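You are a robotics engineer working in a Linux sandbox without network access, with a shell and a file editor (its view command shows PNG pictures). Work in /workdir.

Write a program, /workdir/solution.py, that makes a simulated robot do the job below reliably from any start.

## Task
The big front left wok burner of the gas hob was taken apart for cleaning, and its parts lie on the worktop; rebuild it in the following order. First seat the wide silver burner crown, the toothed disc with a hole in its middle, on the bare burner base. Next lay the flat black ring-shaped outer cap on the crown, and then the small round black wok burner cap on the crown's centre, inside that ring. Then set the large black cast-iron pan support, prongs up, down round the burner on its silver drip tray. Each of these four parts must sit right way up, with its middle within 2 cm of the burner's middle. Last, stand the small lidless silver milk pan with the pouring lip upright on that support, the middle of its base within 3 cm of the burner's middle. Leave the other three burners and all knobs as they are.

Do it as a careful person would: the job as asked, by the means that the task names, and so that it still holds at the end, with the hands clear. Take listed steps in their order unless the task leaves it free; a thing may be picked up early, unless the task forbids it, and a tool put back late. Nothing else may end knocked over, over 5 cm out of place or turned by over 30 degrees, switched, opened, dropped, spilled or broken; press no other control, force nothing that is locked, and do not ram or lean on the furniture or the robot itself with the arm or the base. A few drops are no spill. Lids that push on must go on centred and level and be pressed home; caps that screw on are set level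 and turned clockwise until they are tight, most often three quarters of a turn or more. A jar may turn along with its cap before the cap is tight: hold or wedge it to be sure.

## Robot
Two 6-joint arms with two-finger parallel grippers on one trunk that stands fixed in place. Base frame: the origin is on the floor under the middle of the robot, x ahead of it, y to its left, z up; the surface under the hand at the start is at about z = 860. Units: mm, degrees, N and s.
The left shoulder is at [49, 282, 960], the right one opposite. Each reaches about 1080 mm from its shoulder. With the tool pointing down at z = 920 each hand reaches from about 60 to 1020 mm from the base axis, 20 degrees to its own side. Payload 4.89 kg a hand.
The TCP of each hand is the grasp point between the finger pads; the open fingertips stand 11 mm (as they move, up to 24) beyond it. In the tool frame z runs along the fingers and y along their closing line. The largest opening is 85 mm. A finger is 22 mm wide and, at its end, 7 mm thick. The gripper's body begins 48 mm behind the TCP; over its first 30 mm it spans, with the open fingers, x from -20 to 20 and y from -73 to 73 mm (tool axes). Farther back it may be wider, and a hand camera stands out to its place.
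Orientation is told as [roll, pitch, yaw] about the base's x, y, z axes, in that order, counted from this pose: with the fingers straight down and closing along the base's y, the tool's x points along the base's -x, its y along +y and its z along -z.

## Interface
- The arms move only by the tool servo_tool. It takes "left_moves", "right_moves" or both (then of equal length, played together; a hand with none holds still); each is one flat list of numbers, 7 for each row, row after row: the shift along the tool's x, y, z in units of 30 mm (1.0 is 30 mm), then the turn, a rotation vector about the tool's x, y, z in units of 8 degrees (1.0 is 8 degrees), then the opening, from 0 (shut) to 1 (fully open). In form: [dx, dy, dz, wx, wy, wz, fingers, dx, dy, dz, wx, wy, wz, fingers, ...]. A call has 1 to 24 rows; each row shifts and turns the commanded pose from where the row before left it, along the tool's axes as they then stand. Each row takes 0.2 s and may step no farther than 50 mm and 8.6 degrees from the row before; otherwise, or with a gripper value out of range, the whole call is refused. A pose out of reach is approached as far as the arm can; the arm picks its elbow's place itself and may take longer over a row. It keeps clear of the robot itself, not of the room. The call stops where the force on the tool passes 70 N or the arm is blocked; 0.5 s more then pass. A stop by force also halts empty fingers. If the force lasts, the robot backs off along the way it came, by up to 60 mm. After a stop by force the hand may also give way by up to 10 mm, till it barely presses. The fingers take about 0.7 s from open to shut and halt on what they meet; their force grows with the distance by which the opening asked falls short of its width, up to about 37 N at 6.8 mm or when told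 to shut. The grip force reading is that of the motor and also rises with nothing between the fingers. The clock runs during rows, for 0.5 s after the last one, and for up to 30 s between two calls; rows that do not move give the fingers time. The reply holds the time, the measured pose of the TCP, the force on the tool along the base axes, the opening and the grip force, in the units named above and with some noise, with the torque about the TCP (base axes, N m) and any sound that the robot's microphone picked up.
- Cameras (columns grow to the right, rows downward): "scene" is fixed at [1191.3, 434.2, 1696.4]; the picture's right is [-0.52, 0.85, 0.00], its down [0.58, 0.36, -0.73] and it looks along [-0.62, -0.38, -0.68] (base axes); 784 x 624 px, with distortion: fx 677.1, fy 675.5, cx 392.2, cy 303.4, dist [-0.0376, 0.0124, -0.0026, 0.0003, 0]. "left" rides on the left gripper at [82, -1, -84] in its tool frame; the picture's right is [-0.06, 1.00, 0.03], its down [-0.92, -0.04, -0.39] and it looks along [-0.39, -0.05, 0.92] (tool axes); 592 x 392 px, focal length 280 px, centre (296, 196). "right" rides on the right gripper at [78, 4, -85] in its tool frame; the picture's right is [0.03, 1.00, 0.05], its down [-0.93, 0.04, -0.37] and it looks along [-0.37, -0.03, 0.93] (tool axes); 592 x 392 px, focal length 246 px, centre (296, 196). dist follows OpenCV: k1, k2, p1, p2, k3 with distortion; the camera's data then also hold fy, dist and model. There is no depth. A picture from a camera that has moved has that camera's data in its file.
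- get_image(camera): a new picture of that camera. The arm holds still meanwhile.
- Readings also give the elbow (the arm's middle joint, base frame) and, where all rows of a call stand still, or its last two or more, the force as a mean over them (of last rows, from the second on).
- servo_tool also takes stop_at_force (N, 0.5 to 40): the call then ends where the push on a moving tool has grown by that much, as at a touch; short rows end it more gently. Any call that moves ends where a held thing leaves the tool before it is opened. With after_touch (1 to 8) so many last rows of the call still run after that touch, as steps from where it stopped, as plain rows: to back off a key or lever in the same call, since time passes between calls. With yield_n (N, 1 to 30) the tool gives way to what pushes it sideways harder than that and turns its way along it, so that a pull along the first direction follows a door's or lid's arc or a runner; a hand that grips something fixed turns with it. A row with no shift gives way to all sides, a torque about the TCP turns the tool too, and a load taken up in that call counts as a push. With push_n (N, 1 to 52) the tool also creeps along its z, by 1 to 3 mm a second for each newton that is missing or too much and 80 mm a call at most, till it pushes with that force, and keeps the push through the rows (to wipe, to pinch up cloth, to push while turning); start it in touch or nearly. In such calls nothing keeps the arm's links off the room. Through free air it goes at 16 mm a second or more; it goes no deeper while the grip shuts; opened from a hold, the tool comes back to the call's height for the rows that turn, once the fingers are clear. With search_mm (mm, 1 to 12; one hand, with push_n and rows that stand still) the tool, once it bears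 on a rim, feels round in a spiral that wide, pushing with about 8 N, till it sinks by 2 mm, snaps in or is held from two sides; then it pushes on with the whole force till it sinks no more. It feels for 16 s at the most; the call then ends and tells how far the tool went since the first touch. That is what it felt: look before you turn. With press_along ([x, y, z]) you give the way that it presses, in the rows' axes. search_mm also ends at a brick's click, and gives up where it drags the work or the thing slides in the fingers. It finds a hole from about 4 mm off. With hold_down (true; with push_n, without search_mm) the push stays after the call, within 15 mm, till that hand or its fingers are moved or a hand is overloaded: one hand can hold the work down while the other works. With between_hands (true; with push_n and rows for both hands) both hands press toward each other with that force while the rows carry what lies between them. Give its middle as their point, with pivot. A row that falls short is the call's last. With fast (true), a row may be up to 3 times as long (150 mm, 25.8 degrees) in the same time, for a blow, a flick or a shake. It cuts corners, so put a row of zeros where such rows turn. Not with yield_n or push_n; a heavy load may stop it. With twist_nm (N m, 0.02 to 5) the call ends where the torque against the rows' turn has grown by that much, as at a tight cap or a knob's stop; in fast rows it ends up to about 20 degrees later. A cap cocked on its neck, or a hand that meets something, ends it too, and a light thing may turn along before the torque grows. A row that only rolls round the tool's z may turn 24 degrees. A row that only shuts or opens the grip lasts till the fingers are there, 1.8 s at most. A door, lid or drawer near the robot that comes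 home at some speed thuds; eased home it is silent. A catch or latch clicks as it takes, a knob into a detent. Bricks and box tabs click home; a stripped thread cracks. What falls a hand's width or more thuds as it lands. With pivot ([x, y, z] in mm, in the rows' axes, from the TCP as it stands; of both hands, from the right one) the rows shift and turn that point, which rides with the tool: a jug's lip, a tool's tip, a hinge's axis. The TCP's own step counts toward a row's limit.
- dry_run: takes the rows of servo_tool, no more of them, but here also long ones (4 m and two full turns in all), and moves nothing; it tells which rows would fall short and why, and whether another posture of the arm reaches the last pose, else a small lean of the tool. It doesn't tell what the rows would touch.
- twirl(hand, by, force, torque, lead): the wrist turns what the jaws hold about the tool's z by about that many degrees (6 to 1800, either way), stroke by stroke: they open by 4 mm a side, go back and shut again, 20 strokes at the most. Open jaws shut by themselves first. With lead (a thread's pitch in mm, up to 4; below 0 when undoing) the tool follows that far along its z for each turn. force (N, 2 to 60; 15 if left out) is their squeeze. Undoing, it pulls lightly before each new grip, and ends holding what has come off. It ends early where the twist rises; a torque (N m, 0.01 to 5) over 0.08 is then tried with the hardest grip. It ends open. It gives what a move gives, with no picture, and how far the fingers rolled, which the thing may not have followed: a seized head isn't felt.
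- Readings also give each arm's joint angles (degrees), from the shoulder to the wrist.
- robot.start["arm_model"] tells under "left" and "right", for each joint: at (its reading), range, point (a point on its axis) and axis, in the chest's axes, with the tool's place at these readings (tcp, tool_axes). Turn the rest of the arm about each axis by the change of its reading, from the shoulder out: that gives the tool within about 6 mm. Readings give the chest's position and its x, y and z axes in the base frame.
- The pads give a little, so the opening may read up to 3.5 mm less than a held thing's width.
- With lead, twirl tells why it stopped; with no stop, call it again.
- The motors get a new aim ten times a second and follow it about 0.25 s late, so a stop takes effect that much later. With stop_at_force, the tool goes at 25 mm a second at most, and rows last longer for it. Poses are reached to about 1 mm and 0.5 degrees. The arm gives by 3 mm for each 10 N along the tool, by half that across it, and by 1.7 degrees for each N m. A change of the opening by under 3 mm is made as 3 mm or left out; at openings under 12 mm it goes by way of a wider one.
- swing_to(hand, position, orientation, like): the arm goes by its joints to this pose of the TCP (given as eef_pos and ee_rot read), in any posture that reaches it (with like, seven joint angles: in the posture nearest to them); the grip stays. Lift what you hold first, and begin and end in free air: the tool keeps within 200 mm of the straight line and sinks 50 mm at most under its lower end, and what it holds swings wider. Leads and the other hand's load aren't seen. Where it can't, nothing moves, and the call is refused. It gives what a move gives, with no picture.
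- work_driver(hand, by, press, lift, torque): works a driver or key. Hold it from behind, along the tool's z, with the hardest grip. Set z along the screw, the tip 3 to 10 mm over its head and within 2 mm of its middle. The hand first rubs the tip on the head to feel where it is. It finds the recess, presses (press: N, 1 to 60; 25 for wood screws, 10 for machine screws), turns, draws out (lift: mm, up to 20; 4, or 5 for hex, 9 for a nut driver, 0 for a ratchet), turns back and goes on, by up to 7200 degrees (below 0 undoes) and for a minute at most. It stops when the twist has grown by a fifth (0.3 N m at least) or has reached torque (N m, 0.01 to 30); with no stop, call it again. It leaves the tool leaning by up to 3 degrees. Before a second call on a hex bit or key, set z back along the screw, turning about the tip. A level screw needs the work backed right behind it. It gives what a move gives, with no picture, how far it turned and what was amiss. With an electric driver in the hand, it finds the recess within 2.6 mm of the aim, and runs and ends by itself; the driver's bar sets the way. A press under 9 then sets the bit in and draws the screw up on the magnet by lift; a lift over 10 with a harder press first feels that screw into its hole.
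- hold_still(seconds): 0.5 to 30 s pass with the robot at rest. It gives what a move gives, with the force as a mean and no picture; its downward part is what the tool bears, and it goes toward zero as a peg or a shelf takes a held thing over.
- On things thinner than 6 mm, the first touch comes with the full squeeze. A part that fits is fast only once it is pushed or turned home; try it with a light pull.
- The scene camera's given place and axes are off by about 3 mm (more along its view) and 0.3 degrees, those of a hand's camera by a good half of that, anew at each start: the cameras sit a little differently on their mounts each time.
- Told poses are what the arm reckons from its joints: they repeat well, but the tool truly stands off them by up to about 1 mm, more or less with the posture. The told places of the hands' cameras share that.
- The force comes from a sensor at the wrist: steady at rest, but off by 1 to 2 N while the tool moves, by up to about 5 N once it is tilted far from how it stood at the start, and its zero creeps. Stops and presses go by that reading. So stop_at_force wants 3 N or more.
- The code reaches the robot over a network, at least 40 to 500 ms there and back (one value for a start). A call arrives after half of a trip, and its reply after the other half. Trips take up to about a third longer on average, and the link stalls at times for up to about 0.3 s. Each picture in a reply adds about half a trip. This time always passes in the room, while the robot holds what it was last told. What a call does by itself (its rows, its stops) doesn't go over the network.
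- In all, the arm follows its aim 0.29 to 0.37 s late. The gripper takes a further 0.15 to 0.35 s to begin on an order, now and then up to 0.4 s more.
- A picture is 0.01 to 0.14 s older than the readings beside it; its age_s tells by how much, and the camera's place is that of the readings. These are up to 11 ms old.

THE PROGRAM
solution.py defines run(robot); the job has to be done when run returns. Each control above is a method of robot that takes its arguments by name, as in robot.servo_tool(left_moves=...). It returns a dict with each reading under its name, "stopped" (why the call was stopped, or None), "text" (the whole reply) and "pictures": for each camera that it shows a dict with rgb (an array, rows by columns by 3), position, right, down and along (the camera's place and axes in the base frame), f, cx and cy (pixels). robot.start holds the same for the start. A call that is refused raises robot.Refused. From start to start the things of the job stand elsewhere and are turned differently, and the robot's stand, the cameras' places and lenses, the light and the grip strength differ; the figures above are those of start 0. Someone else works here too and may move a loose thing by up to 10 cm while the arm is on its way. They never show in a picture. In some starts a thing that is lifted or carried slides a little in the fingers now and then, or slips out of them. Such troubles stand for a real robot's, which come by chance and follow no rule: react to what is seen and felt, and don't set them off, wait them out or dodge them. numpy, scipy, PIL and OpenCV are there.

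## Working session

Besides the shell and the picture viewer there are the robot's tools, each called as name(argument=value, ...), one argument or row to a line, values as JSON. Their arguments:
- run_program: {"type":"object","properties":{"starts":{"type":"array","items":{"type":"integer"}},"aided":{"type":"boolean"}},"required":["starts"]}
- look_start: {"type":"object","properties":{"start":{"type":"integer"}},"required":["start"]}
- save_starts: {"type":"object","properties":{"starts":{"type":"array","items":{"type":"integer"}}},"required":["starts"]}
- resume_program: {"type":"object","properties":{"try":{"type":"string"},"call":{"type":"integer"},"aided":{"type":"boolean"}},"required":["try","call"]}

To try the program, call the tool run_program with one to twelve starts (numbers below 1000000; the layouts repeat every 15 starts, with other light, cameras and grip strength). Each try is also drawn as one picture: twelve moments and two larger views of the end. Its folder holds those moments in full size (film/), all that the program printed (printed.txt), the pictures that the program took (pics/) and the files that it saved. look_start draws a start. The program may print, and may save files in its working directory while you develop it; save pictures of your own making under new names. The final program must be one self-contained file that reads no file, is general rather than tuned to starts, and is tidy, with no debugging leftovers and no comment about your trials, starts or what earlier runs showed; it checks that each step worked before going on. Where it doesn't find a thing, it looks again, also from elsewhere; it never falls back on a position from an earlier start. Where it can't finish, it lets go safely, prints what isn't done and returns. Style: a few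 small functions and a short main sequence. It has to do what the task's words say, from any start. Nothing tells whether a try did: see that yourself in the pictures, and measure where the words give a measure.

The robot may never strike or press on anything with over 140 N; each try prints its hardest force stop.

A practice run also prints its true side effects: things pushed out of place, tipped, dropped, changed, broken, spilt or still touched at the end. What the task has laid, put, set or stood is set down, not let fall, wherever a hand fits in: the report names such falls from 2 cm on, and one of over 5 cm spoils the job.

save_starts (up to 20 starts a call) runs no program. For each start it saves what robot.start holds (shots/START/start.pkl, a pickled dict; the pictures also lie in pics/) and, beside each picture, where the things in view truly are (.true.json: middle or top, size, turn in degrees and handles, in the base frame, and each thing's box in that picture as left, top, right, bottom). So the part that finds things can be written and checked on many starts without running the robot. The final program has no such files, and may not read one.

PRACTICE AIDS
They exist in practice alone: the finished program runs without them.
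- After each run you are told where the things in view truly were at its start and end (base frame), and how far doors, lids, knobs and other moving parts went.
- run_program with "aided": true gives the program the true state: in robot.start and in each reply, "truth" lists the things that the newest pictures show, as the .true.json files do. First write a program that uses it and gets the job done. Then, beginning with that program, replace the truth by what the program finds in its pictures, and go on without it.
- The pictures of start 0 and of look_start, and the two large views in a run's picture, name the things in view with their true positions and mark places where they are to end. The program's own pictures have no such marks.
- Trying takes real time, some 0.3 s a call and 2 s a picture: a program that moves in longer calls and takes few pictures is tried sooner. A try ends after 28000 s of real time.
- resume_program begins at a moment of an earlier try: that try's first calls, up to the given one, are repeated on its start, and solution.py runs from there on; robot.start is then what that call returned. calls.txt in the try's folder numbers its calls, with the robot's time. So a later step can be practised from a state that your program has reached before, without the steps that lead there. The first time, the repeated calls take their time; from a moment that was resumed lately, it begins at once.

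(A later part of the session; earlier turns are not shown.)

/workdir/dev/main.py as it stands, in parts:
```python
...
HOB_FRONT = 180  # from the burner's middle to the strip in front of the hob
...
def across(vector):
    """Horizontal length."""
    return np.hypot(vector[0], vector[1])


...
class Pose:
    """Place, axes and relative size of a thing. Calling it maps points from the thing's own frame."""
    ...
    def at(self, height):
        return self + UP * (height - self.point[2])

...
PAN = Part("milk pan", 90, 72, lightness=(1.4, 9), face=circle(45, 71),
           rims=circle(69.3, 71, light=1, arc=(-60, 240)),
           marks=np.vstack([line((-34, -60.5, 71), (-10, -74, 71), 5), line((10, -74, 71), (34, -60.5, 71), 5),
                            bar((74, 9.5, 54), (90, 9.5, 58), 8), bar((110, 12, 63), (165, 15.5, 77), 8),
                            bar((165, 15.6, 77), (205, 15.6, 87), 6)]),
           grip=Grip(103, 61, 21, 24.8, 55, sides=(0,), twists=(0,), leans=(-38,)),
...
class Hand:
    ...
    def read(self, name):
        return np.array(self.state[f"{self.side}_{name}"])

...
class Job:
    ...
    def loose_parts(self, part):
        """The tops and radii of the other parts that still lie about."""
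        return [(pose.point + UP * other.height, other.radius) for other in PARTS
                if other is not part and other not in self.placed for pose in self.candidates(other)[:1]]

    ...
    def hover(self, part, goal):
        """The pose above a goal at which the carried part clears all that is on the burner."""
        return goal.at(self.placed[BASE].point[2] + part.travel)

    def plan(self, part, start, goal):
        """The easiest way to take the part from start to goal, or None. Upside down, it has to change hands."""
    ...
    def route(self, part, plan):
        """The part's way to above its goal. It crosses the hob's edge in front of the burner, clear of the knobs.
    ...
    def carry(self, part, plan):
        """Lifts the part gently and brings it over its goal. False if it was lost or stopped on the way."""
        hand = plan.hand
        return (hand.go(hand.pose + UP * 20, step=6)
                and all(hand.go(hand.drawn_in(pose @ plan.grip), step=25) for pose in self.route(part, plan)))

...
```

```bash
cd /workdir/dev && sed -n 400,800p main.py
```

```text
        return plane, np.hypot(forearm @ heading(plane), forearm[2]), bearing(-link @ pose.axes)

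    def strain(self, pose):
        """How awkward a pose is for this arm; infinite where it is out of reach."""
        _, stretch, roll = self.posture(pose)
        if not (195 < stretch < 811 and abs(roll) < 160):
            return np.inf
        return 0.3 * max(0, stretch - 780, 320 - stretch) + 0.03 * abs(roll) + 0.2 * max(0, abs(roll) - 100)

    def drawn_in(self, pose):
        """The pose, brought toward the shoulder as far as the arm's length demands."""
        while self.posture(pose)[1] > 812:
            pose += -3 * heading(bearing(pose.point - self.base))
        return pose

    def send(self, rows, **stop):
        for first in range(0, len(rows), 24):
            moves = [float(value) for row in rows[first:first + 24] for value in (*row, self.opening / FULLY_OPEN)]
            try:
                self.state = self.robot.servo_tool(**{f"{self.side}_moves": moves}, **stop)
            except self.robot.Refused:
                return False
            if self.state["stopped"]:
                return False
        return True

    def go(self, goal, step=40.0, **stop):
        """Moves in a straight line, rolling the way that the wrist can. False if it was stopped."""
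        start, yaws, leans = self.pose, [], []
        for pose in (start, goal):
            plane = self.posture(pose)[0]
            leans.append(heading(bearing(pose.axes[:, 2]) - 90) * (180 - pose.tilt))
            yaws.append(plane + (bearing(turn(-leans[-1]) @ pose.axes[:, 1]) - plane + 90) % 360 - 180)
        way, angle = goal.point - start.point, abs(yaws[1] - yaws[0]) + np.linalg.norm(leans[1] - leans[0])
        count = int(max(np.linalg.norm(way) / step, angle / 8)) + 1
        axes = [turn(lean) @ turn(UP * yaw) @ FINGERS_DOWN
                for yaw, lean in zip(np.linspace(*yaws, count + 1), np.linspace(*leans, count + 1))]
        rows = [[*(way @ now / count / 30), *(turn_vector(now.T @ then) / 8)] for now, then in zip(axes, axes[1:])]
        return self.send(rows + [[0] * 6], **stop)

    def set_fingers(self, opening):
        self.opening = min(float(opening), FULLY_OPEN)
        self.send([[0] * 6])

    def pinch(self, part, grasp):
        """Goes down round the part, feeling for what is in the way, and shuts if the fingers got deep enough."""
        grip = part.grip
        self.opening = grip.opening
        if self.go(grasp + UP * 30, step=5, stop_at_force=6) and self.go(grasp + UP * 8, step=4, stop_at_force=5):
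            if not self.go(grasp + UP * -grip.feel, step=1.2, stop_at_force=4):
                self.go(self.pose + UP * (finger_length(grip.width) - finger_length(grip.opening) - 0.7))
        if self.pose.point[2] - grasp.point[2] < grip.depth + 1.5:
            self.set_fingers(grip.width - SQUEEZE)
        return self.holds(part)

    def lower(self, goal, force):
        """Goes above the goal, then down until it touches, or a little past the goal."""
        self.go(goal + UP * max(12, self.pose.point[2] - goal.point[2]), step=10)
        if self.go(goal + UP * 10, step=4, stop_at_force=force):
            self.go(goal + UP * -6, step=1.2, stop_at_force=force)

    def withdraw(self, height):
        """Lets go with little opening and rises clear."""
        if self.squeezes():
            self.set_fingers(self.read("finger_gap") + 8)
        self.go(self.drawn_in(self.pose + UP * 30), step=8)
        self.go(self.drawn_in(self.pose + UP * max(50, height - self.pose.point[2])))

    def park(self):
        if across(self.pose.point - self.home.point) > 20:
            self.go(self.home)

    def look(self):
        """Takes a picture. The open fingers in it tell how far the camera sits off its given place."""
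        view = View(self.robot.get_image(camera=self.side)["pictures"][self.side])
        tool, gap = self.pose, self.read("finger_gap")
        if gap > FULLY_OPEN - 1.5:
            seen = fit([view], FINGERS, tool, (4, 0, 0, 0), (12, 8, 5, 3, 2, 1.5))[0]
            self.camera_errors.append((tool.point - seen.point) @ tool.axes)
        view.eye += tool.axes @ np.median(self.camera_errors or [np.zeros(3)], axis=0)
        view.hide_fingers(tool, gap)
        return view

    def look_at(self, point, distance, aside=0):
        """Takes a picture of a point from as straight above it as the arm reaches."""
        for lean in range(0, 50, 2):
            axes = turn(heading(bearing(point - self.base) - 90) * lean) @ FINGERS_DOWN
            pose = Pose(point - axes @ [80 - distance / 4, aside, distance - 84], axes)
            if self.posture(pose)[1] < 800:
                break
        self.opening = FULLY_OPEN
        self.go(self.drawn_in(pose))
        return self.look()


def crowding(tool, grip, obstacles):
    """How near the fingers, knuckles and camera come to obstacles, each given as its top's middle and its radius."""
    tip = finger_length(grip.width)
    balls = [((80, 0, -84), 50)]
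    for side in (1, -1):
        balls += [((0, side * (grip.width / 2 + 4), tip), 24), ((0, side * (grip.opening / 2 + 15), tip - 60), 30)]
    depth = 0
    for (middle, size), (top, radius) in itertools.product(balls, obstacles):
        apart = tool(middle) - top
        depth += max(0, size - np.hypot(max(0, across(apart) - radius), max(0, apart[2])))
    return depth


def hand_over(part, giver, taker, grip):
    """Turns the held part over by passing it from hand to hand. False if the taker did not get it."""
    side = np.sign(taker.base[1])
    meeting = Pose([555, 0, 1180], turn(heading(-60 * side - 90) * 90) @ turn(UP * 65 * side) @ FINGERS_DOWN)
    opposite = grip.inverse() @ part.grip.overturned(Pose()).turned(UP * 90 * side) @ grip
    back = -50 * meeting.axes[:, 2]
    taker.opening = part.grip.opening
    if (giver.go(giver.pose + UP * 20, step=6) and giver.go(giver.drawn_in(giver.pose + UP * 150))
            and giver.go(meeting @ opposite) and taker.go(meeting + 3 * back) and taker.go(meeting + back)
            and taker.go(giver.pose @ opposite, step=5, stop_at_force=8)):
        taker.set_fingers(part.grip.width - SQUEEZE)
    (giver if taker.holds(part) else taker).set_fingers(part.grip.opening)
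    taker.go(taker.pose + back, step=10)
    giver.go(Pose(meeting.point - [0, 300 * side, 0], FINGERS_DOWN))
    taker.go(Pose(meeting.point + [0, 150 * side, -100], FINGERS_DOWN))
    return taker.holds(part)


@dataclass
class Plan:
    hand: Hand
    last_hand: Hand  # the one that sets the part down
    start: Pose  # the part, turned so that its x points to where it is gripped
    goal: Pose
    grip: Pose  # the tool in that frame


# ---------------------------------------------------------------- the job

class Job:
    STATIONS = ((530, -470), (530, -170), (800, -140), (530, 460), (840, 340), (840, 100), (530, 150))

    def __init__(self, robot):
        self.hands = [Hand(robot, "left"), Hand(robot, "right")]
        self.worktop = 860.0
        self.views, self.sighted = [], {}  # the last survey
        self.placed = {}
        self.origins = {}  # where each part lay, and so left room on the worktop
        self.bumps = []  # where a finger met something on its way to a part
        self.moves_left = 30

    def use(self, hand):
        """Gets the other hand out of this one's way."""
        for other in self.hands:
            if other is not hand:
                other.park()
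        return hand

    def hand_near(self, point):
        return self.use(min(self.hands, key=lambda hand: across(point - hand.base)))

    def survey(self, shift):
        points = [np.array([x, y, self.worktop]) + shift for x, y in self.STATIONS]
        self.views, self.sighted = [self.hand_near(point).look_at(point, 440) for point in points], {}

    def is_loose(self, pose):
        """False for places inside the hob and for those of the like parts of the other burners."""
        x, y, z = pose.point - self.placed[BASE].point
        return not (x > -110 and y < 150 and z < -30) and not (x > -40 and z > -2 and np.hypot(x, y) > 160)

    def candidates(self, part):
        """The distinct places where the last survey shows the part, likeliest first."""
        if part not in self.sighted:
            places = self.sighted[part] = []
            for pose in sightings(self.views, part, self.worktop + np.array((42, 98) if part is BASE else (0, 84))):
                if (part is BASE or self.is_loose(pose)) and all(across(pose.point - p.point) > 25 for p in places):
                    places.append(pose)
        return self.sighted[part]

    def inspect(self, part, guess, size_doubt=0):
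        """Measures the part in two close views; None if it is not near the guess."""
        hand = self.hand_near(guess.point)
        distance = max(2.3 * part.radius + part.height, self.worktop + 240 - guess.point[2])
        views = [hand.look_at(guess.point, distance, aside * distance) for aside in (-0.23, 0.23)]
        pose = measure(views, part, guess, size_doubt=size_doubt)
        if pose and part in (RING, CAP, SUPPORT) and across(pose.point - self.seat(part).point) < 8:
            self.review(views)
        return pose if pose and (part is BASE or self.is_loose(pose)) else None

    def review(self, views):
        """Follows the crown, which shifts in its play when touched. Once the ring is on, that shows it best."""
        if RING in self.placed:
            before = self.placed[RING]
            after = self.placed[RING] = measure(views, RING, before, size_doubt=0) or before
        else:
            before = self.placed[CROWN]
            after = fit(views, CROWN.edges, before, (2, 0.5, 3, 0))[0]
        self.placed[CROWN] += (after.point - before.point) * [1, 1, 0]

    def find(self, part):
        """Surveys afresh, and from elsewhere, until the part is confirmed from close by."""
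        for attempt in range(5):
            if attempt or not self.views:
                self.survey(heading(140 * attempt) * 15 * attempt)
            guesses = self.candidates(part)[:2 + attempt]
            if attempt == 1 and part is not BASE:  # a survey misses what leans on the burner
                guesses += [Pose(self.placed[BASE].point + heading(side) * 55 + UP * 5) for side in range(0, 360, 45)]
            for guess in guesses:
                pose = self.inspect(part, guess, size_doubt=2)
                if pose:
                    return pose
        raise Unfinished(f"the {part.name} was not found")

    def find_burner(self):
        self.placed[BASE] = self.find(BASE)
        self.worktop = self.placed[BASE].point[2] - BURNER_HEIGHT

    def seat(self, part):
        """Where the part belongs: centred on the part that locates it."""
        under = self.placed[{RING: CROWN, CAP: CROWN, PAN: SUPPORT}.get(part, BASE)]
        level = self.placed.get(CROWN, self.placed[BASE])
        return Pose([*under.point[:2], level.point[2] + part.seat * level.size])

    def is_seated(self, part, pose):
        """Whether the part lies level on its seat and has not tipped the ring under it."""
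        off = pose.point - self.seat(part).point
        rise = abs(off[2]) + part.radius * np.radians(pose.tilt)
        return across(off) < part.play and rise < part.rise and self.placed.get(RING, pose).tilt < 4

    def loose_parts(self, part):
        """The tops and radii of the other parts that still lie about."""
        return [(pose.point + UP * other.height, other.radius) for other in PARTS
                if other is not part and other not in self.placed for pose in self.candidates(other)[:1]]

    def obstacles(self, part):
        lugs = self.placed[CROWN](heading(np.arange(0, 360, 90)) * 33 + UP * 28) if CROWN in self.placed else []
        hob = (self.placed[BASE].point + [3000 - HOB_FRONT, 0, -12], 3000)
        return [hob] + self.loose_parts(part) + [(lug, 3) for lug in lugs] + [(bump, 10) for bump in self.bumps]

    def hover(self, part, goal):
        """The pose above a goal at which the carried part clears all that is on the burner."""
        return goal.at(self.placed[BASE].point[2] + part.travel)

    def plan(self, part, start, goal):
        """The easiest way to take the part from start to goal, or None. Upside down, it has to change hands."""
        obstacles, grip, best = self.obstacles(part), part.grip, (np.inf, None)
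        pairs = zip(self.hands, self.hands)
        if start.tilt > 90:
            start, pairs = grip.overturned(start), zip(self.hands, self.hands[::-1])
        if part.radius * np.radians(start.tilt) < 2:  # too little to tell from level
            start = Pose(start.point, turn(UP * bearing(start.axes[:, 0])), start.size)
        starts = [start.turned(UP * side) for side in grip.sides]
        goals = [Pose(goal.point, turn(UP * side), start.size) for side in range(0, 360, 10)]
        for (hand, last), twist, lean in itertools.product(pairs, grip.twists, grip.leans):
            tool = grip.tool(twist, lean, start.size)
            takes = [hand.strain(pose @ tool + UP * 30) + 3 * crowding(pose @ tool, grip, obstacles)
                     - 2 * grip.radius * pose.axes[2, 0] for pose in starts]
            puts = [last.strain(self.hover(part, pose) @ tool) + 3 * crowding(pose @ tool, grip, obstacles)
                    for pose in goals]
            cost = min(takes) + min(puts) + 1.5 * abs(lean) + 30 * (last is not self.hands[0])
            if cost < best[0]:
                best = cost, Plan(hand, last, starts[np.argmin(takes)], goals[np.argmin(puts)], tool)
        return best[1]

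    def take(self, part, plan):
        """Grips the part if it still lies where it was measured. Gives its pose in the hand, or None."""
        hand, grasp = self.use(plan.hand), plan.start @ plan.grip
        hand.opening = FULLY_OPEN
        hand.go(hand.drawn_in(grasp + UP * 115))
        hand.go(hand.drawn_in(grasp + UP * 75))
        pose, share = fit([hand.look()], part.edges, plan.start, (3, 0.5, 0.5, 0))
        if share < 0.45 or np.linalg.norm(pose.point - plan.start.point) > 3.5:
            return None
        if not hand.pinch(part, grasp + (pose.point - plan.start.point) * [1, 1, 0]):
            outer_finger = plan.start.axes[:, 0] * part.grip.opening / 2
            self.bumps.append(hand.pose([0, 0, finger_length(part.grip.opening)]) + outer_finger)
            return None
        return measure_held(hand.look(), part, hand.pose, plan.grip.inverse() @ Pose(size=plan.start.size))

    def route(self, part, plan):
        """The part's way to above its goal. It crosses the hob's edge in front of the burner, clear of the knobs.

        On the way there it stays as low as the other parts allow, so that it has not far to fall.
        """
        start, over = plan.start, self.hover(part, plan.goal)
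        high = max(start.point[2] + 35, over.point[2] + 12)
        near, far = sorted((start.point, over.point), key=lambda point: point[0])
        if far[0] - near[0] < HOB_FRONT + 20:
            return [start.at(high), over]
        corner = Pose([far[0] - HOB_FRONT - part.radius, np.clip(near[1], far[1] - 80, far[1] + 80), high], over.axes)
        way = np.linspace(start.point, corner.point, 30)
        low = max([start.point[2] + 35] + [top[2] + 25 for top, radius in self.loose_parts(part)
                                           if across((way - top).T).min() < radius + part.radius + 40])
        if far is start.point or part is PAN and start.axes[:, 0] @ over.axes[:, 0] < 0.3:  # the hob is in the way
            low = high
        return [start.at(low), corner.at(low), corner, over]

    def carry(self, part, plan):
        """Lifts the part gently and brings it over its goal. False if it was lost or stopped on the way."""
        hand = plan.hand
        return (hand.go(hand.pose + UP * 20, step=6)
                and all(hand.go(hand.drawn_in(pose @ plan.grip), step=25) for pose in self.route(part, plan)))

    def set_down(self, part, plan, held):
        """Centres the part by eye and lowers it by touch. While it stops short, it tries nearby, then the best spot."""
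        hand, shortfalls = plan.hand, []
        lowest = (plan.goal @ plan.grip).point[2] + part.rest
        shifts = [UP * 0] * 2 + [heading(side) * part.play * 0.4 for side in (0, 120, 240, 60, 180, 300)]
        for attempt in range(len(shifts) + 1):
            if attempt:
                hand.go(hand.pose + UP * 10, step=5)
            held = measure_held(hand.look(), part, hand.pose, held) or held
            tool = (plan.goal + shifts[attempt if attempt < len(shifts) else np.argmin(shortfalls)]) @ held.inverse()
            tool += UP * max(0, lowest - tool.point[2])
            hand.lower(tool, part.touch)
            shortfalls.append(hand.pose.point[2] - tool.point[2])
            if not hand.holds(part) or shortfalls[-1] < part.slack:
                return

    def move(self, part, plan):
        """Carries out the plan. Gives the part's pose afterwards, or None if it has to be searched for."""
        hand, held = plan.hand, self.take(part, plan)
        if held and hand is not plan.last_hand and hand_over(part, hand, plan.last_hand, plan.grip):
            hand = self.use(plan.last_hand)
            plan = Plan(hand, hand, plan.goal, plan.goal, plan.grip)
        if held and hand is plan.last_hand and self.carry(part, plan):
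            self.set_down(part, plan, held)
        elif held and hand.holds(part):
            hand.lower(plan.start @ plan.grip, part.touch)
        hand.withdraw(self.worktop + 150)
        return self.inspect(part, min(plan.start, plan.goal, key=lambda end: across(end.point - hand.pose.point)))

    def spare_places(self, part, pose):
        """Freed places on the worktop, away from this pose; first those known to be wide enough for the part."""
        freed = [other for other in reversed(self.origins) if other is part or other in self.placed]
        places = [self.origins[other] for other in sorted(freed, key=lambda other: other.radius < part.radius)]
        return [place for place in places if across(place.point - pose.point) > 100]

    def next_plan(self, part, pose, aside):
        """To the seat, or to a spare place if that is asked for or if no hand reaches both ends."""
        goals = self.spare_places(part, pose)
        goals.insert(len(goals) if aside else 0, self.seat(part))
        plan = next(filter(None, (self.plan(part, pose, goal) for goal in goals)), None)
        if not plan or not self.moves_left:
            raise Unfinished(f"the {part.name} " + ("could not be seated" if plan else "is out of reach"))
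        self.moves_left -= 1
        return plan

    def install(self, part):
        """Brings the part to its seat. If it went astray or will not sit, what it rests on is checked again first."""
        pose = self.inspect(part, self.placed.pop(part)) if part in self.placed else self.find(part)
        doubt = 0
        while not (pose and self.is_seated(part, pose)):
            if not pose:
                self.survey(0)
                pose, doubt = self.find(part), 3
                continue
            self.origins.setdefault(part, pose)
            off = across(pose.point - self.seat(part).point)
            if off < part.radius + 100:
                doubt += 1 if off < 8 else 3
            elif doubt >= 3:
                doubt = 0
                self.find_burner() if part is CROWN else self.install(PARTS[PARTS.index(part) - 1])
            pose = self.move(part, self.next_plan(part, pose, aside=doubt >= 3))
        self.placed[part], self.bumps = pose, []


def run(robot):
    job = Job(robot)
    try:
        job.find_burner()
        for part in PARTS:
            job.install(part)
    except Unfinished as trouble:
        print(f"Stopped: {trouble}. Not in place:", ", ".join(part.name for part in PARTS if part not in job.placed))
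    for hand in job.hands:
        hand.park()
```

```bash
cd /workdir/dev && python - <<'E'
s=open('main.py').read()
a=s.index('    def route(self, part, plan):')
b=s.index('    def carry(self, part, plan):')
new='''    def route(self, part, plan):
        """The part's way to above its goal: low over the worktop, then across the hob's edge clear of the knobs."""
        start, over = plan.start, self.hover(part, plan.goal)
        high = max(start.point[2] + 35, over.point[2] + 12)
        near, far = sorted((start.point, over.point), key=lambda point: point[0])
        if far[0] - near[0] < HOB_FRONT + 20:
            return [start.at(high), over]
        corner = Pose([far[0] - HOB_FRONT - part.radius, np.clip(near[1], far[1] - 80, far[1] + 80), high], over.axes)
        way = np.linspace(start.point, corner.point, 30)
        tops = [top[2] + 25 for top, radius in self.loose_parts(part)
                if across((way - top).T).min() < radius + part.radius + 40]
        leaves_hob = start.point[0] > over.point[0]
        handle_swings = part is PAN and start.axes[:, 0] @ over.axes[:, 0] < 0.3
        low = high if leaves_hob or handle_swings else max([start.point[2] + 35] + tops)
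        return [start.at(low), corner.at(low), corner, over]

'''
open('main.py','w').write(s[:a]+new+s[b:])
E
awk 'length>120' main.py; python -m pyflakes main.py 2>&1 | head; python -c "import ast;ast.parse(open('main.py').read())"; cp main.py main_v10.py; cp main.py ../solution.py; wc -l ../solution.py; cat unaided.py; grep -n "open(\|import\|print" ../solution.py
```

```text
python3.13: No module named pyflakes
773 ../solution.py
"""views from an unaided run's pics/ (tool pose derived from the start's camera mount)"""
import json,glob,re,numpy as np,main as m
from PIL import Image
np.set_printoptions(precision=1,suppress=True,linewidth=200)
def pic(run,n):
    f=glob.glob(f'{run}/pics/{n:03d}_*.png'); f=[x for x in f if 'scene' not in x][0]
    c=json.load(open(f[:-4]+'.json')); c['rgb']=np.array(Image.open(f).convert('RGB')); c['side']=f[:-4].split('_')[-1]; return c
def view(run,n,mount,err=np.zeros(3)):
    c=pic(run,n); v=m.View(c); cam=m.Pose(v.eye,v.axes.T); tool=cam@mount.inverse()
    v.eye=v.eye+tool.axes@err; v.hide_fingers(tool,85); return v
def mount_of(npz):
    from data import loadv
    c=loadv(npz); tool=m.Pose(c['tcp'],c['axes']); cam=m.Pose(c['position'],np.array([c['right'],c['down'],c['along']]).T)
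    return tool.inverse()@cam,(c['eye']-c['position'])@tool.axes
def listing(run):
    g=[l.split() for l in open(run+'/calls.txt') if 'get_image' in l]
    fs=[f for f in sorted(glob.glob(run+'/pics/*.json')) if '/000_' not in f]
    return [(int(f.split('/')[-1][:3]),int(c[0]),float(c[1]),f.split('_')[-1][0],json.load(open(f))['position']) for f,c in zip(fs,g)]
7:import itertools
8:from dataclasses import dataclass, field
10:import cv2
11:import numpy as np
12:from scipy.spatial.transform import Rotation
771:        print(f"Stopped: {trouble}. Not in place:", ", ".join(part.name for part in PARTS if part not in job.placed))
```

run_program(
  starts=[120,121,122,123,124,125,126,127],
)

```text
start 120: the program ran to its end; ended at 317 s after 168 calls; force stops 0; side effects: none; picture: runs/038_start120/film.png
truly, at the start (base frame, mm): wok burner crown middle [454.0, 104.0, 874.0], turned 91.0 degrees; wok burner base top [875.0, 67.0, 930.0], turned -96.0 degrees; ring-shaped outer burner cap middle [581.0, -157.0, 862.0], turned 73.0 degrees; wok burner head top [454.0, 104.0, 880.0], turned 91.0 degrees; wok burner cap middle [418.0, -177.0, 864.0], turned 114.0 degrees; large pan support middle [540.0, 337.0, 888.0], turned -118.0 degrees; wok burner drip tray top [875.0, 67.0, 918.0], turned -96.0 degrees; milk pan middle [462.0, -460.0, 909.0], turned -84.0 degrees; wok burner top [540.0, 337.0, 915.0], turned -117.0 degrees; small burner knob middle [750.0, -267.0, 939.0], turned to 0.0 degrees (shut 0.0, open 180.0); back right burner knob middle [757.0, -206.0, 939.0], turned to 0.0 degrees (shut 0.0, open 180.0); small burner knob top middle [750.0, -267.0, 926.0], slid to -0.0 (shut 0.0, open 3.0); back right burner knob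 top middle [757.0, -206.0, 926.0], slid to -0.0 (shut 0.0, open 3.0); back left burner knob middle [763.0, -146.0, 939.0], turned to 0.0 degrees (shut 0.0, open 180.0); back left burner knob top middle [763.0, -146.0, 926.0], slid to -0.0 (shut 0.0, open 3.0); wok burner knob middle [769.0, -85.0, 939.0], turned to 0.0 degrees (shut 0.0, open 180.0)
truly, at the end (base frame, mm): wok burner crown middle [876.0, 66.0, 944.0], turned 175.0 degrees; ring-shaped outer burner cap middle [876.0, 66.0, 950.0], turned 155.0 degrees; wok burner head top [876.0, 66.0, 950.0], turned 175.0 degrees; large pan support middle [877.0, 66.0, 946.0], turned -95.0 degrees; milk pan middle [861.0, -6.0, 1023.0], turned -100.0 degrees; wok burner top [877.0, 66.0, 973.0], turned -94.0 degrees; sponge middle [534.0, 657.0, 876.0]; measuring jug middle [386.0, -892.0, 932.0], turned -154.0 degrees
truly, parts that move: small burner knob turns from 0 (shut) to 180 (open) degrees: 0 at the start, 0 to 0 on the way, 0 at the end; back right burner knob turns from 0 (shut) to 180 (open) degrees: 0 at the start, 0 to 0 on the way, 0 at the end; small burner knob top slides from 0 (shut) to 3 (open) mm: -0 at the start, -0 to -0 on the way, -0 at the end; back right burner knob top slides from 0 (shut) to 3 (open) mm: -0 at the start, -0 to -0 on the way, -0 at the end; back left burner knob turns from 0 (shut) to 180 (open) degrees: 0 at the start, 0 to 0 on the way, 0 at the end; back left burner knob top slides from 0 (shut) to 3 (open) mm: -0 at the start, -0 to -0 on the way, -0 at the end; wok burner knob turns from 0 (shut) to 180 (open) degrees: 0 at the start, 0 to 0 on the way, 0 at the end; wok burner knob top slides from 0 (shut) to 3 (open) mm: -0 at the start, -0 to -0 on the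 way, -0 at the end

start 121: the program ran to its end; ended at 470 s after 210 calls; force stops 0; side effects: none; picture: runs/038_start121/film.png
truly, at the start (base frame, mm): wok burner crown middle [517.0, 194.0, 877.0], turned -91.0 degrees; wok burner base top [877.0, 282.0, 933.0], turned -84.0 degrees; ring-shaped outer burner cap middle [492.0, -33.0, 865.0], turned 78.0 degrees; wok burner head top [517.0, 194.0, 882.0], turned -91.0 degrees; wok burner cap middle [522.0, -175.0, 867.0], turned -102.0 degrees; large pan support middle [482.0, 418.0, 890.0], turned -152.0 degrees; wok burner drip tray top [877.0, 282.0, 921.0], turned -84.0 degrees; milk pan middle [667.0, -387.0, 912.0], turned -79.0 degrees; wok burner top [482.0, 418.0, 918.0], turned -151.0 degrees; small burner knob middle [822.0, -70.0, 941.0], turned to 0.0 degrees (shut 0.0, open 180.0); back right burner knob middle [816.0, -10.0, 941.0], turned to 0.0 degrees (shut 0.0, open 180.0); battery drawer middle [790.0, 286.0, 879.0], slid to 0.0 (shut 0.0, open 82.0); small burner knob top middle [822.0, -70.0, 929.0], slid to -0.0 (shut 0.0, open 3.0); battery middle [771.0, 457.0, 893.0], turned -99.0 degrees; back right burner knob top middle [816.0, -10.0, 929.0], slid to -0.0 (shut 0.0, open 3.0); back left burner knob middle [810.0, 51.0, 941.0], turned to 0.0 degrees (shut 0.0, open 180.0)
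truly, at the end (base frame, mm): wok burner base top [877.0, 282.0, 933.0], turned -84.0 degrees; ring-shaped outer burner cap middle [877.0, 282.0, 952.0], turned 165.0 degrees; wok burner head top [877.0, 282.0, 952.0], turned -82.0 degrees; large pan support middle [876.0, 282.0, 948.0], turned -165.0 degrees; milk pan middle [836.0, 219.0, 1025.0], turned -120.0 degrees; wok burner top [876.0, 282.0, 976.0], turned -164.0 degrees; measuring jug middle [575.0, -631.0, 935.0], turned -126.0 degrees; sponge middle [410.0, 760.0, 879.0]
truly, parts that move: small burner knob turns from 0 (shut) to 180 (open) degrees: 0 at the start, 0 to 0 on the way, 0 at the end; back right burner knob turns from 0 (shut) to 180 (open) degrees: 0 at the start, 0 to 0 on the way, 0 at the end; battery drawer slides from 0 (shut) to 82 (open) mm: 0 at the start, 0 to 0 on the way, 0 at the end; small burner knob top slides from 0 (shut) to 3 (open) mm: -0 at the start, -0 to -0 on the way, -0 at the end; back right burner knob top slides from 0 (shut) to 3 (open) mm: -0 at the start, -0 to -0 on the way, -0 at the end; back left burner knob turns from 0 (shut) to 180 (open) degrees: 0 at the start, 0 to 0 on the way, 0 at the end; back left burner knob top slides from 0 (shut) to 3 (open) mm: -0 at the start, -0 to -0 on the way, -0 at the end; wok burner knob turns from 0 (shut) to 180 (open) degrees: 0 at the start, 0 to 0 on the way, 0 at the end

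start 122: the program ran to its end; ended at 398 s after 183 calls; force stops 0; side effects: none; picture: runs/038_start122/film.png
truly, at the start (base frame, mm): wok burner crown middle [623.0, 165.0, 867.0], turned 161.0 degrees; wok burner base top [881.0, 134.0, 923.0], turned -90.0 degrees; ring-shaped outer burner cap middle [522.0, -94.0, 855.0], turned 91.0 degrees; wok burner head top [623.0, 165.0, 872.0], turned 161.0 degrees; wok burner cap middle [641.0, -218.0, 857.0], turned -85.0 degrees; large pan support middle [494.0, 380.0, 880.0], turned -178.0 degrees; wok burner drip tray top [881.0, 134.0, 911.0], turned -90.0 degrees; milk pan middle [601.0, -557.0, 902.0], turned -98.0 degrees; wok burner top [494.0, 380.0, 908.0], turned -177.0 degrees; small burner knob middle [793.0, -212.0, 932.0], turned to 0.0 degrees (shut 0.0, open 180.0); back right burner knob middle [793.0, -151.0, 932.0], turned to 0.0 degrees (shut 0.0, open 180.0); small burner knob top middle [793.0, -212.0, 919.0], slid to -0.0 (shut 0.0, open 3.0); back right burner knob top middle [793.0, -151.0, 919.0], slid to -0.0 (shut 0.0, open 3.0); back left burner knob middle [792.0, -90.0, 932.0], turned to 0.0 degrees (shut 0.0, open 180.0); back left burner knob top middle [792.0, -90.0, 919.0], slid to -0.0 (shut 0.0, open 3.0); wok burner knob middle [792.0, -29.0, 932.0], turned to 0.0 degrees (shut 0.0, open 180.0)
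truly, at the end (base frame, mm): wok burner crown middle [881.0, 134.0, 937.0], turned -143.0 degrees; ring-shaped outer burner cap middle [881.0, 135.0, 942.0], turned 46.0 degrees; wok burner head top [881.0, 134.0, 942.0], turned -143.0 degrees; large pan support middle [882.0, 136.0, 938.0], turned -146.0 degrees; milk pan middle [866.0, 64.0, 1015.0], turned -100.0 degrees; wok burner top [882.0, 136.0, 966.0], turned -145.0 degrees; measuring jug middle [471.0, -805.0, 925.0], turned -128.0 degrees
truly, parts that move: small burner knob turns from 0 (shut) to 180 (open) degrees: 0 at the start, 0 to 0 on the way, 0 at the end; back right burner knob turns from 0 (shut) to 180 (open) degrees: 0 at the start, 0 to 0 on the way, 0 at the end; small burner knob top slides from 0 (shut) to 3 (open) mm: -0 at the start, -0 to -0 on the way, -0 at the end; back right burner knob top slides from 0 (shut) to 3 (open) mm: -0 at the start, -0 to -0 on the way, -0 at the end; back left burner knob turns from 0 (shut) to 180 (open) degrees: 0 at the start, 0 to 0 on the way, 0 at the end; back left burner knob top slides from 0 (shut) to 3 (open) mm: -0 at the start, -0 to -0 on the way, -0 at the end; wok burner knob turns from 0 (shut) to 180 (open) degrees: 0 at the start, 0 to 0 on the way, 0 at the end; battery drawer slides from 0 (shut) to 82 (open) mm: 0 at the start, 0 to 0 on the way, 0 at the end

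start 123: the program ran to its end; ended at 355 s after 206 calls; force stops 0; side effects: none; picture: runs/038_start123/film.png
truly, at the start (base frame, mm): wok burner crown middle [591.0, 361.0, 871.0], turned -157.0 degrees; wok burner base top [853.0, 287.0, 927.0], turned -83.0 degrees; ring-shaped outer burner cap middle [621.0, 49.0, 859.0], turned -152.0 degrees; wok burner head top [591.0, 361.0, 877.0], turned -157.0 degrees; wok burner cap middle [439.0, 66.0, 861.0], turned 54.0 degrees; large pan support middle [512.0, 537.0, 885.0], turned 99.0 degrees; wok burner drip tray top [853.0, 287.0, 915.0], turned -83.0 degrees; milk pan middle [565.0, -426.0, 906.0], turned -70.0 degrees; wok burner top [512.0, 537.0, 912.0], turned 100.0 degrees; battery middle [734.0, 469.0, 888.0], turned -112.0 degrees; battery middle [775.0, 580.0, 888.0], turned -88.0 degrees; sponge middle [410.0, 793.0, 873.0]; back left burner knob middle [789.0, 55.0, 936.0], turned to 0.0 degrees (shut 0.0, open 180.0); wok burner knob middle [782.0, 115.0, 936.0], turned to 0.0 degrees (shut 0.0, open 180.0); back right burner knob middle [796.0, -6.0, 936.0], turned to 0.0 degrees (shut 0.0, open 180.0); back left burner knob top middle [789.0, 55.0, 923.0], slid to -0.0 (shut 0.0, open 3.0)
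truly, at the end (base frame, mm): wok burner crown middle [853.0, 286.0, 941.0], turned 142.0 degrees; wok burner base top [853.0, 287.0, 927.0], turned -83.0 degrees; ring-shaped outer burner cap middle [852.0, 286.0, 946.0], turned -127.0 degrees; wok burner head top [853.0, 286.0, 947.0], turned 142.0 degrees; large pan support middle [853.0, 287.0, 943.0], turned 55.0 degrees; milk pan middle [813.0, 222.0, 1020.0], turned -120.0 degrees; wok burner top [853.0, 287.0, 970.0], turned 56.0 degrees; measuring jug middle [620.0, -738.0, 929.0], turned -60.0 degrees; sponge middle [410.0, 793.0, 873.0]
truly, parts that move: back left burner knob turns from 0 (shut) to 180 (open) degrees: 0 at the start, 0 to 0 on the way, 0 at the end; wok burner knob turns from 0 (shut) to 180 (open) degrees: 0 at the start, 0 to 0 on the way, 0 at the end; back right burner knob turns from 0 (shut) to 180 (open) degrees: 0 at the start, 0 to 0 on the way, 0 at the end; back left burner knob top slides from 0 (shut) to 3 (open) mm: -0 at the start, -0 to -0 on the way, -0 at the end; wok burner knob top slides from 0 (shut) to 3 (open) mm: -0 at the start, -0 to -0 on the way, -0 at the end; back right burner knob top slides from 0 (shut) to 3 (open) mm: -0 at the start, -0 to -0 on the way, -0 at the end; small burner knob turns from 0 (shut) to 180 (open) degrees: 0 at the start, 0 to 0 on the way, 0 at the end; small burner knob top slides from 0 (shut) to 3 (open) mm: -0 at the start, -0 to -0 on the way, -0 at the end

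start 124: the program ran to its end; ended at 288 s after 166 calls; force stops 0; side effects: none; picture: runs/038_start124/film.png
truly, at the start (base frame, mm): wok burner crown middle [517.0, 190.0, 876.0], turned -84.0 degrees; wok burner base top [855.0, 219.0, 931.0], turned -88.0 degrees; ring-shaped outer burner cap middle [573.0, 10.0, 864.0], turned 128.0 degrees; wok burner head top [517.0, 190.0, 881.0], turned -84.0 degrees; wok burner cap middle [439.0, -218.0, 866.0], turned 66.0 degrees; large pan support middle [563.0, 377.0, 889.0], turned -178.0 degrees; wok burner drip tray top [855.0, 219.0, 919.0], turned -88.0 degrees; milk pan middle [498.0, -467.0, 911.0], turned -71.0 degrees; wok burner top [563.0, 377.0, 917.0], turned -177.0 degrees; battery drawer middle [768.0, 229.0, 878.0], slid to 0.0 (shut 0.0, open 82.0); battery middle [777.0, 394.0, 892.0], turned -74.0 degrees; wok burner knob middle [769.0, 54.0, 940.0], turned to 0.0 degrees (shut 0.0, open 180.0); wok burner knob top middle [769.0, 54.0, 927.0], slid to -0.0 (shut 0.0, open 3.0); small burner knob middle [774.0, -129.0, 940.0], turned to 0.0 degrees (shut 0.0, open 180.0); back right burner knob middle [772.0, -68.0, 940.0], turned to 0.0 degrees (shut 0.0, open 180.0); battery middle [733.0, 526.0, 892.0], turned -22.0 degrees
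truly, at the end (base frame, mm): wok burner crown middle [855.0, 218.0, 946.0], turned -106.0 degrees; ring-shaped outer burner cap middle [854.0, 218.0, 951.0], turned -172.0 degrees; wok burner head top [855.0, 218.0, 951.0], turned -106.0 degrees; large pan support middle [855.0, 218.0, 947.0], turned 164.0 degrees; milk pan middle [839.0, 145.0, 1024.0], turned -100.0 degrees; wok burner top [855.0, 218.0, 975.0], turned 165.0 degrees; measuring jug middle [508.0, -715.0, 934.0], turned -126.0 degrees; sponge middle [502.0, 758.0, 878.0]
truly, parts that move: battery drawer slides from 0 (shut) to 82 (open) mm: 0 at the start, 0 to 0 on the way, 0 at the end; wok burner knob turns from 0 (shut) to 180 (open) degrees: 0 at the start, 0 to 0 on the way, 0 at the end; wok burner knob top slides from 0 (shut) to 3 (open) mm: -0 at the start, -0 to -0 on the way, -0 at the end; small burner knob turns from 0 (shut) to 180 (open) degrees: 0 at the start, 0 to 0 on the way, 0 at the end; back right burner knob turns from 0 (shut) to 180 (open) degrees: 0 at the start, 0 to 0 on the way, 0 at the end; small burner knob top slides from 0 (shut) to 3 (open) mm: -0 at the start, -0 to -0 on the way, -0 at the end; back right burner knob top slides from 0 (shut) to 3 (open) mm: -0 at the start, -0 to -0 on the way, -0 at the end; back left burner knob turns from 0 (shut) to 180 (open) degrees: 0 at the start, 0 to 0 on the way, 0 at the end

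start 125: the program ran to its end; ended at 328 s after 168 calls; force stops 0; side effects: none; picture: runs/038_start125/film.png
truly, at the start (base frame, mm): wok burner crown middle [541.0, 110.0, 882.0], turned -30.0 degrees; wok burner base top [877.0, 96.0, 937.0], turned -93.0 degrees; ring-shaped outer burner cap middle [565.0, -89.0, 869.0], turned 75.0 degrees; wok burner head top [541.0, 110.0, 887.0], turned -30.0 degrees; wok burner cap middle [592.0, -283.0, 872.0], turned -67.0 degrees; large pan support middle [537.0, 311.0, 895.0], turned 2.0 degrees; wok burner drip tray top [877.0, 96.0, 925.0], turned -93.0 degrees; milk pan middle [457.0, -500.0, 917.0], turned -111.0 degrees; wok burner top [537.0, 311.0, 923.0], turned 3.0 degrees; battery middle [789.0, 301.0, 898.0], turned -143.0 degrees; back right burner knob middle [773.0, -183.0, 946.0], turned to 0.0 degrees (shut 0.0, open 180.0); back left burner knob middle [776.0, -122.0, 946.0], turned to 0.0 degrees (shut 0.0, open 180.0); battery drawer middle [792.0, 113.0, 884.0], slid to 0.0 (shut 0.0, open 82.0); small burner knob middle [770.0, -244.0, 946.0], turned to 0.0 degrees (shut 0.0, open 180.0); back right burner knob top middle [773.0, -183.0, 933.0], slid to -0.0 (shut 0.0, open 3.0); back left burner knob top middle [776.0, -122.0, 933.0], slid to -0.0 (shut 0.0, open 3.0)
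truly, at the end (base frame, mm): wok burner crown middle [877.0, 96.0, 952.0], turned 69.0 degrees; wok burner base top [877.0, 96.0, 937.0], turned -93.0 degrees; ring-shaped outer burner cap middle [876.0, 95.0, 957.0], turned 50.0 degrees; wok burner head top [877.0, 96.0, 957.0], turned 69.0 degrees; wok burner cap middle [876.0, 96.0, 962.0], turned -2.0 degrees; large pan support middle [879.0, 96.0, 953.0], turned -25.0 degrees; wok burner drip tray top [877.0, 96.0, 925.0], turned -93.0 degrees; milk pan middle [862.0, 21.0, 1030.0], turned -100.0 degrees; wok burner top [879.0, 96.0, 981.0], turned -24.0 degrees; measuring jug middle [455.0, -801.0, 940.0], turned -127.0 degrees
truly, parts that move: back right burner knob turns from 0 (shut) to 180 (open) degrees: 0 at the start, 0 to 0 on the way, 0 at the end; back left burner knob turns from 0 (shut) to 180 (open) degrees: 0 at the start, 0 to 0 on the way, 0 at the end; battery drawer slides from 0 (shut) to 82 (open) mm: 0 at the start, 0 to 0 on the way, 0 at the end; small burner knob turns from 0 (shut) to 180 (open) degrees: 0 at the start, 0 to 0 on the way, 0 at the end; back right burner knob top slides from 0 (shut) to 3 (open) mm: -0 at the start, -0 to -0 on the way, -0 at the end; back left burner knob top slides from 0 (shut) to 3 (open) mm: -0 at the start, -0 to -0 on the way, -0 at the end; wok burner knob turns from 0 (shut) to 180 (open) degrees: 0 at the start, 0 to 0 on the way, 0 at the end; small burner knob top slides from 0 (shut) to 3 (open) mm: -0 at the start, -0 to -0 on the way, -0 at the end

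start 126: the program ran to its end; ended at 414 s after 205 calls; force stops 0; side effects: none; picture: runs/038_start126/film.png
truly, at the start (base frame, mm): wok burner crown middle [511.0, 187.0, 878.0], turned -76.0 degrees; wok burner base top [882.0, 271.0, 934.0], turned -85.0 degrees; ring-shaped outer burner cap middle [518.0, -19.0, 866.0], turned 172.0 degrees; wok burner head top [511.0, 187.0, 883.0], turned -76.0 degrees; wok burner cap middle [500.0, -150.0, 868.0], turned -53.0 degrees; large pan support middle [492.0, 485.0, 891.0], turned 90.0 degrees; wok burner drip tray top [882.0, 271.0, 922.0], turned -85.0 degrees; milk pan middle [658.0, -273.0, 913.0], turned -83.0 degrees; wok burner top [492.0, 485.0, 919.0], turned 91.0 degrees; battery middle [745.0, 520.0, 894.0], turned -106.0 degrees; battery middle [822.0, 530.0, 894.0], turned -127.0 degrees; battery drawer middle [795.0, 276.0, 880.0], slid to 0.0 (shut 0.0, open 82.0); back right burner knob middle [816.0, -20.0, 943.0], turned to 0.0 degrees (shut 0.0, open 180.0); back left burner knob middle [811.0, 41.0, 943.0], turned to 0.0 degrees (shut 0.0, open 180.0); small burner knob middle [821.0, -80.0, 943.0], turned to 0.0 degrees (shut 0.0, open 180.0); back right burner knob top middle [816.0, -20.0, 930.0], slid to -0.0 (shut 0.0, open 3.0)
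truly, at the end (base frame, mm): wok burner crown middle [882.0, 271.0, 948.0], turned -65.0 degrees; wok burner base top [882.0, 271.0, 934.0], turned -85.0 degrees; ring-shaped outer burner cap middle [881.0, 272.0, 953.0], turned -167.0 degrees; wok burner head top [882.0, 271.0, 953.0], turned -65.0 degrees; large pan support middle [883.0, 272.0, 949.0], turned 115.0 degrees; milk pan middle [843.0, 209.0, 1026.0], turned -120.0 degrees; wok burner top [883.0, 272.0, 977.0], turned 116.0 degrees; measuring jug middle [590.0, -764.0, 936.0], turned -27.0 degrees; sponge middle [470.0, 797.0, 880.0]
truly, parts that move: battery drawer slides from 0 (shut) to 82 (open) mm: 0 at the start, 0 to 0 on the way, 0 at the end; back right burner knob turns from 0 (shut) to 180 (open) degrees: 0 at the start, 0 to 0 on the way, 0 at the end; back left burner knob turns from 0 (shut) to 180 (open) degrees: 0 at the start, 0 to 0 on the way, 0 at the end; small burner knob turns from 0 (shut) to 180 (open) degrees: 0 at the start, 0 to 0 on the way, 0 at the end; back right burner knob top slides from 0 (shut) to 3 (open) mm: -0 at the start, -0 to -0 on the way, -0 at the end; back left burner knob top slides from 0 (shut) to 3 (open) mm: -0 at the start, -0 to -0 on the way, -0 at the end; small burner knob top slides from 0 (shut) to 3 (open) mm: -0 at the start, -0 to -0 on the way, -0 at the end; wok burner knob turns from 0 (shut) to 180 (open) degrees: 0 at the start, 0 to 0 on the way, 0 at the end

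start 127: the program ran to its end; ended at 298 s after 168 calls; force stops 0; side effects: none; picture: runs/038_start127/film.png
truly, at the start (base frame, mm): wok burner crown middle [480.0, 138.0, 870.0], turned 126.0 degrees; wok burner base top [867.0, 243.0, 926.0], turned -85.0 degrees; ring-shaped outer burner cap middle [495.0, -23.0, 858.0], turned -68.0 degrees; wok burner head top [480.0, 138.0, 875.0], turned 126.0 degrees; wok burner cap middle [553.0, -149.0, 860.0], turned 149.0 degrees; large pan support middle [560.0, 404.0, 884.0], turned 164.0 degrees; wok burner drip tray top [867.0, 243.0, 914.0], turned -85.0 degrees; milk pan middle [654.0, -437.0, 905.0], turned -70.0 degrees; wok burner top [559.0, 404.0, 912.0], turned 165.0 degrees; small burner knob middle [806.0, -108.0, 935.0], turned to 0.0 degrees (shut 0.0, open 180.0); small burner knob top middle [806.0, -108.0, 922.0], slid to -0.0 (shut 0.0, open 3.0); back right burner knob middle [801.0, -47.0, 935.0], turned to 0.0 degrees (shut 0.0, open 180.0); back right burner knob top middle [801.0, -47.0, 922.0], slid to -0.0 (shut 0.0, open 3.0); back left burner knob middle [796.0, 13.0, 935.0], turned to 0.0 degrees (shut 0.0, open 180.0); back left burner knob top middle [796.0, 13.0, 922.0], slid to -0.0 (shut 0.0, open 3.0); wok burner knob middle [791.0, 74.0, 935.0], turned to 0.0 degrees (shut 0.0, open 180.0)
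truly, at the end (base frame, mm): wok burner base top [867.0, 243.0, 926.0], turned -85.0 degrees; ring-shaped outer burner cap middle [867.0, 243.0, 945.0], turned -20.0 degrees; wok burner head top [867.0, 243.0, 945.0], turned 147.0 degrees; large pan support middle [867.0, 243.0, 941.0], turned 145.0 degrees; milk pan middle [839.0, 174.0, 1018.0], turned -110.0 degrees; wok burner top [867.0, 243.0, 969.0], turned 146.0 degrees; sponge middle [497.0, 678.0, 872.0]; measuring jug middle [591.0, -749.0, 928.0], turned -119.0 degrees
truly, parts that move: small burner knob turns from 0 (shut) to 180 (open) degrees: 0 at the start, 0 to 0 on the way, 0 at the end; small burner knob top slides from 0 (shut) to 3 (open) mm: -0 at the start, -0 to -0 on the way, -0 at the end; back right burner knob turns from 0 (shut) to 180 (open) degrees: 0 at the start, 0 to 0 on the way, 0 at the end; back right burner knob top slides from 0 (shut) to 3 (open) mm: -0 at the start, -0 to -0 on the way, -0 at the end; back left burner knob turns from 0 (shut) to 180 (open) degrees: 0 at the start, 0 to 0 on the way, 0 at the end; back left burner knob top slides from 0 (shut) to 3 (open) mm: -0 at the start, -0 to -0 on the way, -0 at the end; wok burner knob turns from 0 (shut) to 180 (open) degrees: 0 at the start, 0 to 0 on the way, 0 at the end; battery drawer slides from 0 (shut) to 82 (open) mm: 0 at the start, 0 to 0 on the way, 0 at the end
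```

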